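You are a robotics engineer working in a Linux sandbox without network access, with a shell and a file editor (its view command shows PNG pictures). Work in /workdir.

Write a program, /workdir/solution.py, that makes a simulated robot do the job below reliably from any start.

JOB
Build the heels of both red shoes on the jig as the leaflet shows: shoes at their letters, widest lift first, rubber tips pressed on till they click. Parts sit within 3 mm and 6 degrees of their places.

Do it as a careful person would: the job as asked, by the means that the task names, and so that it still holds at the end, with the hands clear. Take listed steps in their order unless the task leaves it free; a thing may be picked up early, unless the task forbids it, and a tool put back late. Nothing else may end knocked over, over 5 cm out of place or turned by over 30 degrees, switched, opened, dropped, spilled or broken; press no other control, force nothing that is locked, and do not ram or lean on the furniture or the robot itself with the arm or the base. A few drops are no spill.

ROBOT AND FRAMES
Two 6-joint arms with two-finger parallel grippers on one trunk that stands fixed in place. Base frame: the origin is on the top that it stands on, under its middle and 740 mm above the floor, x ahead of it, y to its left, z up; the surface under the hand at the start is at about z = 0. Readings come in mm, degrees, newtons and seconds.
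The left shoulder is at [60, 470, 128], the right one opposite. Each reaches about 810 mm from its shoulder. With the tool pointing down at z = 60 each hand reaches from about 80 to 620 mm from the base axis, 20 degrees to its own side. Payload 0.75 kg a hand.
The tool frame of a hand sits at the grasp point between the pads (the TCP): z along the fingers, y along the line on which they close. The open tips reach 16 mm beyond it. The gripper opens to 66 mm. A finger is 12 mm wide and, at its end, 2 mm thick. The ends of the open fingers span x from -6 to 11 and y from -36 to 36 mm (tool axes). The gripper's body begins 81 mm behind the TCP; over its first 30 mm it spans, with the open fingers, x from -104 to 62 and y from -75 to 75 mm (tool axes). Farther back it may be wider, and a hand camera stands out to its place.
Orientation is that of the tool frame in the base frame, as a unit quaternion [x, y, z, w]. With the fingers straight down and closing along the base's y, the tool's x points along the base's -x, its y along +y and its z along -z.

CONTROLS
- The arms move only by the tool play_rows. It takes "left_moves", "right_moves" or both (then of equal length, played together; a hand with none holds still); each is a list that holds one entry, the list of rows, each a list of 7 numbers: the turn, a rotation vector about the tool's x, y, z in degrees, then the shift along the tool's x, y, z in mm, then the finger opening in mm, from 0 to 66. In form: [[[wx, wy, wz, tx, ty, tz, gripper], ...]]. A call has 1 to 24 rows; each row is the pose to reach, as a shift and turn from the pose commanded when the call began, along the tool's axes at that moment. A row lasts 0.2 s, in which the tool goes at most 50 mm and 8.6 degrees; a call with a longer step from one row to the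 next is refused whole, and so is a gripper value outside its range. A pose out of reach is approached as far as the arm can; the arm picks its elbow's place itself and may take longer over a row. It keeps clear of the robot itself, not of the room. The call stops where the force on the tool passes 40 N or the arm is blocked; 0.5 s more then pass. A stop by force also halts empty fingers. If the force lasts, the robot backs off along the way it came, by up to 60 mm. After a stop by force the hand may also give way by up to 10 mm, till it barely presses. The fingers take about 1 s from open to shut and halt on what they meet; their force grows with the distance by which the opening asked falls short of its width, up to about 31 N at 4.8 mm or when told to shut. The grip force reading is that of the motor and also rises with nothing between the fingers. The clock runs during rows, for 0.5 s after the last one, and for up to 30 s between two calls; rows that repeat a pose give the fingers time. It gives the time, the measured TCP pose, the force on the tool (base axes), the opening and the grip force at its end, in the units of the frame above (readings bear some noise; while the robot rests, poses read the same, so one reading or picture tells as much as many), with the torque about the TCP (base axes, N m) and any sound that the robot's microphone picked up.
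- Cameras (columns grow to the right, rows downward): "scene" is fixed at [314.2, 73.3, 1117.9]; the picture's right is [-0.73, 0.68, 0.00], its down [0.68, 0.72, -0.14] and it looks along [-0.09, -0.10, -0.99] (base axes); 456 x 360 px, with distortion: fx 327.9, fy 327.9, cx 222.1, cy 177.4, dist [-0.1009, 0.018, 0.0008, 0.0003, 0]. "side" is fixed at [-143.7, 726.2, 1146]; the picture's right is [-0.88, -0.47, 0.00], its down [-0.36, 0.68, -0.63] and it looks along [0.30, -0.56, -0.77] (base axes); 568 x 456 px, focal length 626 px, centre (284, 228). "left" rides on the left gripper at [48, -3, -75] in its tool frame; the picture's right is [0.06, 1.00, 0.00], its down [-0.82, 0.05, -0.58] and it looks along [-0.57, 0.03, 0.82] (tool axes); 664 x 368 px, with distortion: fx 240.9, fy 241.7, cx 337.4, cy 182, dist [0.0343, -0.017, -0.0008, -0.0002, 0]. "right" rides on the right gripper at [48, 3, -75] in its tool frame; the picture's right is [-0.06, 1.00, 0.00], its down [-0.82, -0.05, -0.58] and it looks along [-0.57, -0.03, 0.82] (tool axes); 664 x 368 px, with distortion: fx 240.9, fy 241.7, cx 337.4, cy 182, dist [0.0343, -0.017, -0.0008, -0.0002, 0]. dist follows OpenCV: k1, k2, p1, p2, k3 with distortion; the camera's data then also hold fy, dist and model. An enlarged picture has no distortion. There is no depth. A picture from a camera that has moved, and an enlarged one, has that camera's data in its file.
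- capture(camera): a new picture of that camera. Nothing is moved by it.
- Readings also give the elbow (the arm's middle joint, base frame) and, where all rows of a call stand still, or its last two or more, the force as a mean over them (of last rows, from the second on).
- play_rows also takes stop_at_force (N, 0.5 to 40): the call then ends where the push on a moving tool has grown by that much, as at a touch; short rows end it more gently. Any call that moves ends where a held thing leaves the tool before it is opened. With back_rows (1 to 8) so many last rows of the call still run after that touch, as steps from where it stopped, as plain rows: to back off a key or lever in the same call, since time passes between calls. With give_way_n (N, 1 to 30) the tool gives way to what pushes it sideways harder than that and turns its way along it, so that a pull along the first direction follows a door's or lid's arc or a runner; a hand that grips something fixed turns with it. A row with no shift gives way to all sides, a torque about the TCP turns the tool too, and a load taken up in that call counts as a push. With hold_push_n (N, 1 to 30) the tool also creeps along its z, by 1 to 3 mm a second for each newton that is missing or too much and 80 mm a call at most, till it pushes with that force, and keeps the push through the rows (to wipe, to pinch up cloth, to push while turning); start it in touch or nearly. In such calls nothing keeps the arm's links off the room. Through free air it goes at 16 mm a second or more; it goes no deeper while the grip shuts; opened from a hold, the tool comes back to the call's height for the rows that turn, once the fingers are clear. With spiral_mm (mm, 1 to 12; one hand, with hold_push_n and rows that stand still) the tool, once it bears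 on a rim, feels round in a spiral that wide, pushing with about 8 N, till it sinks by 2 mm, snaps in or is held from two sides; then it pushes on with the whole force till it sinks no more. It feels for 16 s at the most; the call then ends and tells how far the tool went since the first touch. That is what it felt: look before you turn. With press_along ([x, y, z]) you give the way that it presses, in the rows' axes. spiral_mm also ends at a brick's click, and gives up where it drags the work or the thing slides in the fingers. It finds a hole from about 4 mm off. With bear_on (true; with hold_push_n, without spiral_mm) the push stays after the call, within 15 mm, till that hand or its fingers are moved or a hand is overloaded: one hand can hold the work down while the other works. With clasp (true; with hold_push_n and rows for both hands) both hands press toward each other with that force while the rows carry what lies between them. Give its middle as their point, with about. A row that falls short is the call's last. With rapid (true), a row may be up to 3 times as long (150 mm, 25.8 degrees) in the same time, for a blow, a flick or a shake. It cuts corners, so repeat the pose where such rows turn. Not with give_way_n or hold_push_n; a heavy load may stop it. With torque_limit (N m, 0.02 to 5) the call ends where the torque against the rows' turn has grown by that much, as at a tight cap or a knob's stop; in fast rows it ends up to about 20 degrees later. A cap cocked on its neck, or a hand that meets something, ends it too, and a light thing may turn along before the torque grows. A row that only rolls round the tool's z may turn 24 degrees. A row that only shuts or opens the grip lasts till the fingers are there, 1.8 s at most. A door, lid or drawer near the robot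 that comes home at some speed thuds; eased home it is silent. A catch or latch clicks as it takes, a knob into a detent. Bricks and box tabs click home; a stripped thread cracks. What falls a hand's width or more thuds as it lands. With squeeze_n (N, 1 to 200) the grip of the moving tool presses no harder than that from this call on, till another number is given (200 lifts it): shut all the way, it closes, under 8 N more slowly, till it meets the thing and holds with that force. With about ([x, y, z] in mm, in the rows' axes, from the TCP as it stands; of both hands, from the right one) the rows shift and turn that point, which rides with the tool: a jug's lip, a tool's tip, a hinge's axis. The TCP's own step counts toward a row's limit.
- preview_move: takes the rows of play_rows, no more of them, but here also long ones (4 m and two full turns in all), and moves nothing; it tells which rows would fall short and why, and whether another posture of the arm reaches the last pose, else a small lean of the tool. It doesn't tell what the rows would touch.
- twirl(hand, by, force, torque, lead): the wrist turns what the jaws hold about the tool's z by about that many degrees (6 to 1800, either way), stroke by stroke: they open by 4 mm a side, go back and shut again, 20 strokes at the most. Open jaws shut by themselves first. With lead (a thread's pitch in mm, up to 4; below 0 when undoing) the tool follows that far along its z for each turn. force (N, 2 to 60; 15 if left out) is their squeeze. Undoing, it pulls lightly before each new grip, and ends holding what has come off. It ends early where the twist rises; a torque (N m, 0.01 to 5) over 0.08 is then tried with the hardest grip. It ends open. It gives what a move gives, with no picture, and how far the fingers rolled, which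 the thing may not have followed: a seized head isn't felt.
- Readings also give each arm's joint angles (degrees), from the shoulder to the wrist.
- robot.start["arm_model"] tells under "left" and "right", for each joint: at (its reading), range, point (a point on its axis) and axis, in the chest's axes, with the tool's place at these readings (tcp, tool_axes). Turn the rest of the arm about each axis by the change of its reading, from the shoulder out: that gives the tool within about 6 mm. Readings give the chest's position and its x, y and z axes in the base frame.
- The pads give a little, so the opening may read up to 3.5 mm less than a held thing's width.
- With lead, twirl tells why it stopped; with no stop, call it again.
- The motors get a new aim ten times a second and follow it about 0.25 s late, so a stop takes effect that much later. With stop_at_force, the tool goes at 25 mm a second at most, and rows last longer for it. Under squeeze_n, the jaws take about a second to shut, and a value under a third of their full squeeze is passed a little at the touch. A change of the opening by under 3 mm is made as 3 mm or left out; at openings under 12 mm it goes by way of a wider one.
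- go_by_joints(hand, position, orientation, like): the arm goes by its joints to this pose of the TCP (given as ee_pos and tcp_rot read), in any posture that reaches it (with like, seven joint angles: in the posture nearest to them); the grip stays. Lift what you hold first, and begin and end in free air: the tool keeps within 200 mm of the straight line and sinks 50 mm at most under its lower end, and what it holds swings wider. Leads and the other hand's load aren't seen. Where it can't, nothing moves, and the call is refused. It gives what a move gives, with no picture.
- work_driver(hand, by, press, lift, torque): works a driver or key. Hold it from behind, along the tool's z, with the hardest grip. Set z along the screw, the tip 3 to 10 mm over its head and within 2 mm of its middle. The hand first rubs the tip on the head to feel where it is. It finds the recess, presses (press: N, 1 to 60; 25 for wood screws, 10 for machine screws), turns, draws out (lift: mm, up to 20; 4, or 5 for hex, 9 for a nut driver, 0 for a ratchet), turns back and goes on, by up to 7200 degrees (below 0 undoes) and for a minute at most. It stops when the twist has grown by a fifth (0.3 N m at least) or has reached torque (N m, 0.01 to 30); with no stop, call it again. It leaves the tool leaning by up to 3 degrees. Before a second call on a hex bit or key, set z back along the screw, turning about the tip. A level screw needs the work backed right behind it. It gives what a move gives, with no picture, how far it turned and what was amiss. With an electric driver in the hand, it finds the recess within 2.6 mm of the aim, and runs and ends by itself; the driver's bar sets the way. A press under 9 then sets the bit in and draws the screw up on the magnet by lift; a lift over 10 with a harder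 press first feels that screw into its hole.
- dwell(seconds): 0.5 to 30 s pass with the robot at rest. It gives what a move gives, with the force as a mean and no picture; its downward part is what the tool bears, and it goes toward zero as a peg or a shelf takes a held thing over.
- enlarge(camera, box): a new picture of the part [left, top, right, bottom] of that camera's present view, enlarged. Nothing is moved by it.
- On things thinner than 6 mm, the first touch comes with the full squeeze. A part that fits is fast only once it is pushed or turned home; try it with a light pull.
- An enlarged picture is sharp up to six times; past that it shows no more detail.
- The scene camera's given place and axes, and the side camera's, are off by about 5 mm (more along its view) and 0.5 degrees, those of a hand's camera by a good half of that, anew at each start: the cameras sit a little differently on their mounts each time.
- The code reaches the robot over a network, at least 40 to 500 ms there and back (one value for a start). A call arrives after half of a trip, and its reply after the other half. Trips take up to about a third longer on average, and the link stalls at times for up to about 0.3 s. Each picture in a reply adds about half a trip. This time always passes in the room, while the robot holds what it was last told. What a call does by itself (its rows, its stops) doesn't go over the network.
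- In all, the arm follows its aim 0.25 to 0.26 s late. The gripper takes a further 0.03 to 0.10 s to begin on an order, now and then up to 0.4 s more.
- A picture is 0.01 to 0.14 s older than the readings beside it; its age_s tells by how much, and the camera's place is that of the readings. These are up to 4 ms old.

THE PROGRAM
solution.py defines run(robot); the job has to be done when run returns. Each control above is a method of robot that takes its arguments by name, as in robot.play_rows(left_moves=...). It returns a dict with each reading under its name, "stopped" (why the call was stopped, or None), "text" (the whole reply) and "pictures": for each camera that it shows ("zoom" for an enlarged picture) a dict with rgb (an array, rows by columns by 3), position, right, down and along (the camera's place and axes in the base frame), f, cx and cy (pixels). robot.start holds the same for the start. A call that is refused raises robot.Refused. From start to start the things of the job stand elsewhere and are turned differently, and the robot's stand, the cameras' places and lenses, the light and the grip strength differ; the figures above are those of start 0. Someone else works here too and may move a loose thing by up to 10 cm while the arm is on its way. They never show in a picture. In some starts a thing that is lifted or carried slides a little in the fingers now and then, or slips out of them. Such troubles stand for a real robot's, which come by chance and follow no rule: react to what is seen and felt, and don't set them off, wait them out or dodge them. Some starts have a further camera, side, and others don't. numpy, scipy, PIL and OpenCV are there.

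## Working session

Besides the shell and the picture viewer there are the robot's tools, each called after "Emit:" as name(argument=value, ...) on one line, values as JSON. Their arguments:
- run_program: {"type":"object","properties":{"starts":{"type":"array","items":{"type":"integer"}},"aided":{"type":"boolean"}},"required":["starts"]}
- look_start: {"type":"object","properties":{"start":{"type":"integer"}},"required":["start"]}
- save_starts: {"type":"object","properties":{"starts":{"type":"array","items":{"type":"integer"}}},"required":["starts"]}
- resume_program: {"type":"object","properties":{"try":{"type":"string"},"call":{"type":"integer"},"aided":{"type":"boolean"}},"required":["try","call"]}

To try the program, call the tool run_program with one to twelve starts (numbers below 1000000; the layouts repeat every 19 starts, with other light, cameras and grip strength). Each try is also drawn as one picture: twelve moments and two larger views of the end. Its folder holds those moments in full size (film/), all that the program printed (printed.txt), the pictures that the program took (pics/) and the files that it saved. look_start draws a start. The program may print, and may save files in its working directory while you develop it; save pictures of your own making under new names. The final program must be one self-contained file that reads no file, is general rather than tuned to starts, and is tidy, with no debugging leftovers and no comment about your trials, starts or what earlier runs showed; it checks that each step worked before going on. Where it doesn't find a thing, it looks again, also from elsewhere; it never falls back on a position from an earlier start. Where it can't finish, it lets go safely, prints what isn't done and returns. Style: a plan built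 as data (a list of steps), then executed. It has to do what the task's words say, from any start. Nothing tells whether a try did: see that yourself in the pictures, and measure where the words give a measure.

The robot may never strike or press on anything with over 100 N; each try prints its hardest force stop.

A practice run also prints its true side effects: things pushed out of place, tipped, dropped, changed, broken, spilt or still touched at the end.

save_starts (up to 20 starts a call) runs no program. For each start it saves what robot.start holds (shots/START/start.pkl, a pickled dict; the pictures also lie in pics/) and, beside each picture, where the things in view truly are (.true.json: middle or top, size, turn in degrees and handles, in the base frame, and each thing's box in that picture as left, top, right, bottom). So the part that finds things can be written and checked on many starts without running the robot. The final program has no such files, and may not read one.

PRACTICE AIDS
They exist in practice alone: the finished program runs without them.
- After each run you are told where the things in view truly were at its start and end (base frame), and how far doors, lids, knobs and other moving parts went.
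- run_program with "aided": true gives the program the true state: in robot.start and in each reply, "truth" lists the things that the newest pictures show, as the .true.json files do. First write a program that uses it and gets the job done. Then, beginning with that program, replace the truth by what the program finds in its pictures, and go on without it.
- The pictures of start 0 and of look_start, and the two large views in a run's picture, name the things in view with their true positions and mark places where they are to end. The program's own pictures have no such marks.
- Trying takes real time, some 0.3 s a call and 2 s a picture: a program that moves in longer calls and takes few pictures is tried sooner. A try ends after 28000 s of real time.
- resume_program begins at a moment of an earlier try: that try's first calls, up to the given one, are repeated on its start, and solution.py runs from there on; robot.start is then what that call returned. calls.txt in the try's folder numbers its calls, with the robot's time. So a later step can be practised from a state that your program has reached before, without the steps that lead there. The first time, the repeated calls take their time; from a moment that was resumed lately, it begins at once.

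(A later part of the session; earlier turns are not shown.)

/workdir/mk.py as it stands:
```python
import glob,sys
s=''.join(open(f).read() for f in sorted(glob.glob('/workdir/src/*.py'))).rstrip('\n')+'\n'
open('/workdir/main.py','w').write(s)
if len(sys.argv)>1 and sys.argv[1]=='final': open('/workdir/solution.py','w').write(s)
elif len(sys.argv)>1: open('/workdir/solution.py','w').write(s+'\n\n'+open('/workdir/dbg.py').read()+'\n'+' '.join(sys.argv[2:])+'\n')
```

Emit:
run_program(starts=[153,156,160,161])

```text
start 153: the program ran to its end; ended at 699 s after 382 calls; force stops 0; side effects: none; picture: runs/032_start153/film.png
truly, at the start (base frame, mm): heeling jig middle [330.0, 75.0, 59.0], turned -90.0 degrees; left red shoe middle [343.0, 246.0, 73.0], turned -2.0 degrees; brown heel lift middle [345.0, 345.0, 20.0], turned -2.0 degrees; cream heel lift middle [260.0, 349.0, 20.0], turned -2.0 degrees; orange heel lift middle [430.0, 342.0, 20.0], turned -2.0 degrees; grey heel lift middle [349.0, 427.0, 20.0], turned -2.0 degrees; right red shoe middle [327.0, -114.0, 73.0], turned 7.0 degrees; brown heel lift middle [432.0, -283.0, 20.0], turned 7.0 degrees; cream heel lift middle [348.0, -294.0, 20.0], turned 7.0 degrees; orange heel lift middle [253.0, -223.0, 20.0], turned 7.0 degrees; grey heel lift middle [338.0, -212.0, 20.0], turned 7.0 degrees; rubber heel tip middle [434.0, 424.0, 20.0], turned -2.0 degrees; rubber heel tip middle [264.0, -304.0, 20.0], turned 7.0 degrees; right heel parts board middle [338.0, -200.0, 51.0], turned -83.0 degrees; leaflet middle [614.0, -8.0, 133.0], turned -94.0 degrees; left heel parts board middle [346.0, 333.0, 51.0], turned -92.0 degrees
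truly, at the end (base frame, mm): heeling jig middle [330.0, 75.0, 59.0], turned -90.0 degrees; left red shoe middle [330.0, 128.0, 89.0], turned 0.0 degrees; brown heel lift middle [245.0, 126.0, 115.0], turned 0.0 degrees; cream heel lift middle [245.0, 127.0, 122.0], turned 0.0 degrees; orange heel lift middle [245.0, 127.0, 129.0], turned 0.0 degrees; grey heel lift middle [245.0, 127.0, 136.0], turned 0.0 degrees; right red shoe middle [330.0, 23.0, 89.0], turned 0.0 degrees; brown heel lift middle [245.0, 23.0, 115.0], turned 0.0 degrees; cream heel lift middle [245.0, 23.0, 122.0], turned 0.0 degrees; orange heel lift middle [245.0, 23.0, 129.0], turned 0.0 degrees; grey heel lift middle [245.0, 23.0, 136.0], turned 0.0 degrees; rubber heel tip middle [245.0, 127.0, 144.0], turned 0.0 degrees; rubber heel tip middle [245.0, 23.0, 144.0], turned 0.0 degrees; left heel parts board middle [346.0, 333.0, 51.0], turned -92.0 degrees; right heel parts board middle [338.0, -200.0, 51.0], turned -83.0 degrees; duster middle [264.0, 605.0, 19.0], its own corners [[333.0, 650.0, 1.0], [312.0, 576.0, 18.0], [174.0, 554.0, 1.0], [177.0, 636.0, 11.0]], 24% lying open
Setback at 'set the left shoe on the jig': the jig was not where it had been
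Setback at 'put the cream lift on the right shoe': the right cream lift did not go on
Setback at 'put the grey lift on the right shoe': the right shoe is not where it was
Setback at 'make sure of the left shoe': the left shoe does not sit on the jig
Both heels are built.

start 156: the program ran to its end; ended at 705 s after 396 calls; force stops 0; side effects: none; picture: runs/032_start156/film.png
truly, at the start (base frame, mm): heeling jig middle [330.0, -25.0, 59.0], turned -90.0 degrees; left red shoe middle [336.0, 157.0, 73.0], turned -2.0 degrees; brown heel lift middle [337.0, 256.0, 20.0], turned -2.0 degrees; cream heel lift middle [252.0, 259.0, 20.0], turned -2.0 degrees; orange heel lift middle [422.0, 254.0, 20.0], turned -2.0 degrees; grey heel lift middle [340.0, 338.0, 20.0], turned -2.0 degrees; right red shoe middle [333.0, -214.0, 73.0], turned 1.0 degrees; brown heel lift middle [420.0, -394.0, 20.0], turned 1.0 degrees; cream heel lift middle [335.0, -396.0, 20.0], turned 1.0 degrees; orange heel lift middle [248.0, -315.0, 20.0], turned 1.0 degrees; grey heel lift middle [334.0, -314.0, 20.0], turned 1.0 degrees; rubber heel tip middle [425.0, 336.0, 20.0], turned -2.0 degrees; rubber heel tip middle [250.0, -397.0, 20.0], turned 1.0 degrees; right heel parts board middle [335.0, -302.0, 51.0], turned -89.0 degrees; duster middle [264.0, 505.0, 19.0], its own corners [[333.0, 550.0, 1.0], [312.0, 476.0, 18.0], [174.0, 454.0, 1.0], [177.0, 536.0, 11.0]], 24% lying open; lasting pin middle [492.0, 670.0, 26.0], turned -90.0 degrees
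truly, at the end (base frame, mm): heeling jig middle [330.0, -25.0, 59.0], turned -90.0 degrees; left red shoe middle [330.0, 28.0, 89.0], turned 0.0 degrees; brown heel lift middle [245.0, 27.0, 115.0], turned 0.0 degrees; cream heel lift middle [245.0, 27.0, 122.0], turned 0.0 degrees; orange heel lift middle [245.0, 27.0, 129.0], turned 0.0 degrees; grey heel lift middle [245.0, 27.0, 136.0], turned 0.0 degrees; right red shoe middle [330.0, -78.0, 89.0], turned 0.0 degrees; brown heel lift middle [245.0, -76.0, 115.0], turned 0.0 degrees; cream heel lift middle [245.0, -77.0, 122.0], turned 2.0 degrees; orange heel lift middle [245.0, -77.0, 129.0], turned 0.0 degrees; grey heel lift middle [245.0, -77.0, 136.0], turned 0.0 degrees; rubber heel tip middle [245.0, 27.0, 144.0], turned -1.0 degrees; rubber heel tip middle [245.0, -77.0, 144.0], turned 1.0 degrees; right heel parts board middle [335.0, -301.0, 51.0], turned -89.0 degrees; left heel parts board middle [339.0, 244.0, 51.0], turned -92.0 degrees; duster middle [264.0, 505.0, 19.0], its own corners [[333.0, 550.0, 1.0], [312.0, 476.0, 18.0], [174.0, 454.0, 1.0], [177.0, 536.0, 11.0]], 24% lying open
Setback at 'set the right shoe on the jig': the right shoe is not in the fingers
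Setback at 'set the left shoe on the jig': the jig was not where it had been
Setback at 'put the grey lift on the right shoe': the right shoe is not where it was
Setback at 'make sure of the left shoe': the left shoe does not sit on the jig
Both heels are built.

start 160: the program ran to its end; ended at 741 s after 392 calls; force stops 0; side effects: none; picture: runs/032_start160/film.png
truly, at the start (base frame, mm): heeling jig middle [330.0, 25.0, 59.0], turned -90.0 degrees; left red shoe middle [340.0, 208.0, 73.0], turned 0.0 degrees; brown heel lift middle [338.0, 307.0, 20.0], turned 0.0 degrees; cream heel lift middle [253.0, 307.0, 20.0], turned 0.0 degrees; orange heel lift middle [423.0, 307.0, 20.0], turned 0.0 degrees; grey heel lift middle [339.0, 389.0, 20.0], turned 0.0 degrees; right red shoe middle [346.0, -142.0, 73.0], turned -2.0 degrees; brown heel lift middle [424.0, -326.0, 20.0], turned -2.0 degrees; cream heel lift middle [339.0, -323.0, 20.0], turned -2.0 degrees; orange heel lift middle [257.0, -238.0, 20.0], turned -2.0 degrees; grey heel lift middle [342.0, -241.0, 20.0], turned -2.0 degrees; rubber heel tip middle [424.0, 389.0, 20.0], turned 0.0 degrees; rubber heel tip middle [254.0, -320.0, 20.0], turned -2.0 degrees; left heel parts board middle [340.0, 295.0, 51.0], turned -90.0 degrees; right heel parts board middle [344.0, -229.0, 51.0], turned -92.0 degrees; leaflet middle [618.0, 92.0, 133.0], turned -94.0 degrees
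truly, at the end (base frame, mm): heeling jig middle [330.0, 25.0, 59.0], turned -90.0 degrees; left red shoe middle [330.0, 78.0, 89.0], turned 0.0 degrees; brown heel lift middle [245.0, 77.0, 115.0], turned 0.0 degrees; cream heel lift middle [245.0, 77.0, 122.0], turned 0.0 degrees; orange heel lift middle [245.0, 77.0, 129.0], turned 0.0 degrees; grey heel lift middle [245.0, 77.0, 136.0], turned 0.0 degrees; right red shoe middle [330.0, -28.0, 89.0], turned 0.0 degrees; brown heel lift middle [245.0, -27.0, 115.0], turned 0.0 degrees; cream heel lift middle [245.0, -27.0, 122.0], turned 0.0 degrees; orange heel lift middle [245.0, -27.0, 129.0], turned 0.0 degrees; grey heel lift middle [245.0, -27.0, 136.0], turned 0.0 degrees; rubber heel tip middle [245.0, 77.0, 144.0], turned 0.0 degrees; rubber heel tip middle [245.0, -27.0, 144.0], turned 0.0 degrees; left heel parts board middle [340.0, 295.0, 51.0], turned -90.0 degrees; right heel parts board middle [344.0, -228.0, 51.0], turned -92.0 degrees; duster middle [264.0, 555.0, 19.0], its own corners [[333.0, 600.0, 1.0], [312.0, 526.0, 18.0], [174.0, 504.0, 1.0], [177.0, 586.0, 11.0]], 24% lying open
Setback at 'set the left shoe on the jig': the jig was not where it had been
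Setback at 'put the cream lift on the right shoe': the right shoe is not where it was
Setback at 'put the orange lift on the left shoe': the left shoe is not where it was
Setback at 'put the grey lift on the right shoe': the right shoe is not where it was
Setback at 'make sure of the left shoe': the left shoe does not sit on the jig
Both heels are built.

start 161: the program ran to its end; ended at 661 s after 354 calls; force stops 0; side effects: none; picture: runs/032_start161/film.png
truly, at the start (base frame, mm): heeling jig middle [330.0, 25.0, 59.0], turned -90.0 degrees; left red shoe middle [336.0, 227.0, 73.0], turned -4.0 degrees; brown heel lift middle [341.0, 326.0, 20.0], turned -4.0 degrees; cream heel lift middle [256.0, 331.0, 20.0], turned -4.0 degrees; orange heel lift middle [426.0, 320.0, 20.0], turned -4.0 degrees; grey heel lift middle [346.0, 408.0, 20.0], turned -4.0 degrees; right red shoe middle [337.0, -161.0, 73.0], turned 0.0 degrees; brown heel lift middle [421.0, -342.0, 20.0], turned 0.0 degrees; cream heel lift middle [336.0, -343.0, 20.0], turned 0.0 degrees; orange heel lift middle [251.0, -261.0, 20.0], turned 0.0 degrees; grey heel lift middle [336.0, -261.0, 20.0], turned 0.0 degrees; rubber heel tip middle [431.0, 402.0, 20.0], turned -4.0 degrees; rubber heel tip middle [251.0, -343.0, 20.0], turned 0.0 degrees; right heel parts board middle [337.0, -249.0, 51.0], turned -90.0 degrees; leaflet middle [614.0, -23.0, 133.0], turned -89.0 degrees; left heel parts board middle [342.0, 314.0, 51.0], turned -94.0 degrees
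truly, at the end (base frame, mm): heeling jig middle [330.0, 25.0, 59.0], turned -90.0 degrees; left red shoe middle [330.0, 78.0, 89.0], turned 0.0 degrees; brown heel lift middle [245.0, 77.0, 115.0], turned 0.0 degrees; cream heel lift middle [245.0, 77.0, 122.0], turned 1.0 degrees; orange heel lift middle [245.0, 77.0, 129.0], turned -1.0 degrees; grey heel lift middle [245.0, 77.0, 136.0], turned 0.0 degrees; right red shoe middle [330.0, -28.0, 89.0], turned 0.0 degrees; brown heel lift middle [245.0, -27.0, 115.0], turned 0.0 degrees; cream heel lift middle [245.0, -28.0, 122.0], turned 0.0 degrees; orange heel lift middle [245.0, -28.0, 129.0], turned 0.0 degrees; grey heel lift middle [245.0, -27.0, 136.0], turned 0.0 degrees; rubber heel tip middle [245.0, 77.0, 144.0], turned 0.0 degrees; rubber heel tip middle [245.0, -27.0, 144.0], turned 1.0 degrees; left heel parts board middle [342.0, 314.0, 51.0], turned -94.0 degrees; right heel parts board middle [337.0, -249.0, 51.0], turned -90.0 degrees; duster middle [264.0, 555.0, 19.0], its own corners [[333.0, 600.0, 1.0], [312.0, 526.0, 18.0], [174.0, 504.0, 1.0], [177.0, 586.0, 11.0]], 24% lying open
Setback at 'set the left shoe on the jig': the jig was not where it had been
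Setback at 'put the grey lift on the left shoe': the left shoe is not where it was
Setback at 'make sure of the left shoe': the left shoe does not sit on the jig
Both heels are built.
```

```bash
cd /workdir && grep -n -B6 -A14 "not in the fingers" runs/032_start156/trace.txt | sed 's/  */ /g; s/ cpu.*//; s/ sd .*//; s/ trail \[[^]]*\]//' | cut -c1-170; echo -----; grep -n -B8 -A4 "not in the fingers" runs/031_start152/trace.txt | sed 's/  */ /g; s/ cpu.*//; s/ sd .*//; s/ trail \[[^]]*\]//' | cut -c1-220; grep -l "not in the fingers" runs/*/trace.txt | while read f; do grep -q DROP $f || echo $f $(grep "not in the fingers" $f | head -2 | cut -c9-60); done
```

```text
132- - left board n12 sup0.67 sur0 col0.03
133- play right 21 t72 [ 214. -188.5 172.2] ypr[ -0.2 -11.1 -0.8] F [-0.5 0.4 -1.1] w 51.0 
134-PIC 12 right call 34 tool [ 214.1 -188.5 172.1] ypr[ -0.1 -11.1 -0.8]
135- + right shoe n86 sup0.93 sur1 col0.40 in hand [-59. -3.5 11.1] ypr[-0.2 11.7 0.3]
136- + jig n131 sup0.84 sur0 col0.21 in room [337.8 -31. 0.5] ypr[-1.1 0.1 0. ]
137- play right 10 t76 [313.6 -82.5 161.3] ypr[ -0.8 -11.2 -1.5] F [-3.7 -5.9 -4.8] w 51.0 
138:SETBACK the right shoe is not in the fingers call 36
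139- play right 10 t77 [311.7 -77.6 170.6] ypr[ 0.3 -11.6 0.5] F [0.8 2.2 0. ] w 13.2 stopped in row 6 (right hand): the held thing left the tool; the commanded pose is n
140- play right 3 t78 [309.1 -79.7 193.9] ypr[ -0.1 -10.8 -0.3] F [-0.1 -0.2 -3. ] w 0.0 
141- play right 1 t80 [309.5 -79.2 196. ] ypr[ -0.1 -10.8 -0.1] F [ 0. 1.7 -1.4] w 66.0 
142-STEP set the right shoe on the jig call 38
143- play right 5 t82 [230.5 -81.4 220.3] ypr[-0.5 0.5 -1.1] F [ 0. 0.1 -3. ] w 66.0 
144-PIC 13 right call 40 tool [230.5 -81.5 220.4] ypr[-0.4 0.6 -1.1]
145- - right shoe n45 sup0.51 sur3 col0.42
146- - right shoe n92 sup0.29 sur6 col0.39
147- - right shoe n127 sup0.26 sur14 col0.41
148- - right shoe n120 sup0.47 sur18 col0.58
149- - right shoe n133 sup0.34 sur9 col0.42
150- + right shoe n147 sup0.92 sur1 col0.58 in room [252.4 -81.5 112.2] ypr[-2.9 -0. -2.2]
151- == hunt True
152- play right 7 t89 [ 259.4 -119.3 196. ] ypr[27.5 0.3 0.4] F [3.1 7. 1.3] w 66.0 
-----
861- - jig n99 sup0.40 sur4 col0.31
862- - left board n30 sup0.30 sur1 col0.03
863- play right 4 t780 [220.2 -92.6 222.7] ypr[-0. -2.9 -1. ] F [2. 6.6 2.4] w 42.5 
864-PIC 157 right call 379 tool [219.8 -93. 222.8] ypr[-0. -2.7 -1.1]
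865- + right grey lift n56 sup0.96 sur0 col0.57 in hand [-10.5 -0.7 -16.1] ypr[0.1 0.4 4.5]
866- - jig n91 sup0.47 sur4 col0.24
867- - jig n91 sup0.47 sur4 col0.24
868- - left shoe n81 sup0.48 sur11 col0.39
869:SETBACK the right grey lift is not in the fingers call 380
870- play right 5 t785 [161.2 -52.5 226.1] ypr[ 0.1 -3. -0.9] F [0.8 1.4 0.2] w 0.0 stopped in row 5 (right hand): the held thing left the tool; the commanded pose is now the measured one heard=thud
871- play right 1 t787 [161.2 -53. 225.9] ypr[ 0.1 -3.1 -1.2] F [-0.3 -1.5 -0.7] w 66.0 
872- play right 3 t788 [188.3 -52.6 230.8] ypr[-0.3 -2.3 0.1] F [-3.1 -6.6 -3.3] w 66.0 
873-PIC 158 right call 383 tool [188.1 -52.7 230.9] ypr[-0.3 -2.2 0.1]
runs/018_start11/trace.txt the right orange lift is not in the fingers call 227
runs/023_start59/trace.txt the right shoe is not in the fingers call 90
runs/030_start136/trace.txt the left grey lift is not in the fingers call 260
runs/030_start146/trace.txt the left shoe is not in the fingers call 67
runs/031_start152/trace.txt the right grey lift is not in the fingers call 380
runs/032_start156/trace.txt the right shoe is not in the fingers call 36
```

```bash
cd /workdir && rm -rf tmp/src_032 && cp -r src tmp/src_032 && python mk.py final && python -c "import solution" && grep -nE "open\(|pickle|imwrite|truth|start [0-9]|TODO|debug" solution.py; wc -l solution.py; md5sum solution.py; tail -45 solution.py
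```

```text
1657 solution.py
0ff6e59d8a74f77b088fd0e508ba6be7  solution.py
Step = namedtuple("Step", "text action check subject")

PLAN = ([Step(f"clear the {side} hand", Job.park, None, (side,)) for side in SIDES]
        + [Step(f"find the things on the {side}", Job.survey, None, (side,)) for side in reversed(SIDES)]
        + [Step(f"set the {side} shoe on the jig", Job.mount_shoe, Job.check_shoe, (side,)) for side in SIDES]
        + [Step(f"put the {name} on the {side} shoe", Job.add_part, Job.check_part, (side, name))
           for name in PARTS if name != TIP for side in SIDES]
        + [step for side in SIDES for step in (
            Step(f"put the {TIP} on the {side} shoe", Job.add_part, Job.check_part, (side, TIP)),
            Step(f"press the {side} tip home", Job.press_tip, Job.check_tip, (side,)))]
        + [Step(f"make sure of the {side} shoe", Job.mount_shoe, Job.check_shoe, (side,)) for side in reversed(SIDES)]
        + [Step(f"clear the {side} hand", Job.park, None, (side,)) for side in SIDES])
ATTEMPTS = 10


def carry_out(job, step):
    """Works at a step till its check passes; gives None, or what kept it from being done."""
    side, trouble = step.subject[0], None
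    for _ in range(ATTEMPTS):
        try:
            if abs(job.arms[OTHER[side]].pose[1, 3]) < 250:
                job.park(OTHER[side])
            if trouble:
                job.recover(side)
            step.action(job, *step.subject)
            if step.check:
                step.check(job, *step.subject)
            return None
        except Setback as setback:
            trouble = setback
            print(f"Setback at '{step.text}': {setback}")
    return trouble


def run(robot):
    job = Job(robot)
    for number, step in enumerate(PLAN):
        trouble = carry_out(job, step)
        if trouble:
            print("Stopped:", trouble)
            print("Not done:", "; ".join(later.text for later in PLAN[number:] if later.check))
            for side in SIDES:
                carry_out(job, Step("let go", Job.give_up, None, (side,)))
            return
    print("Both heels are built.")
```

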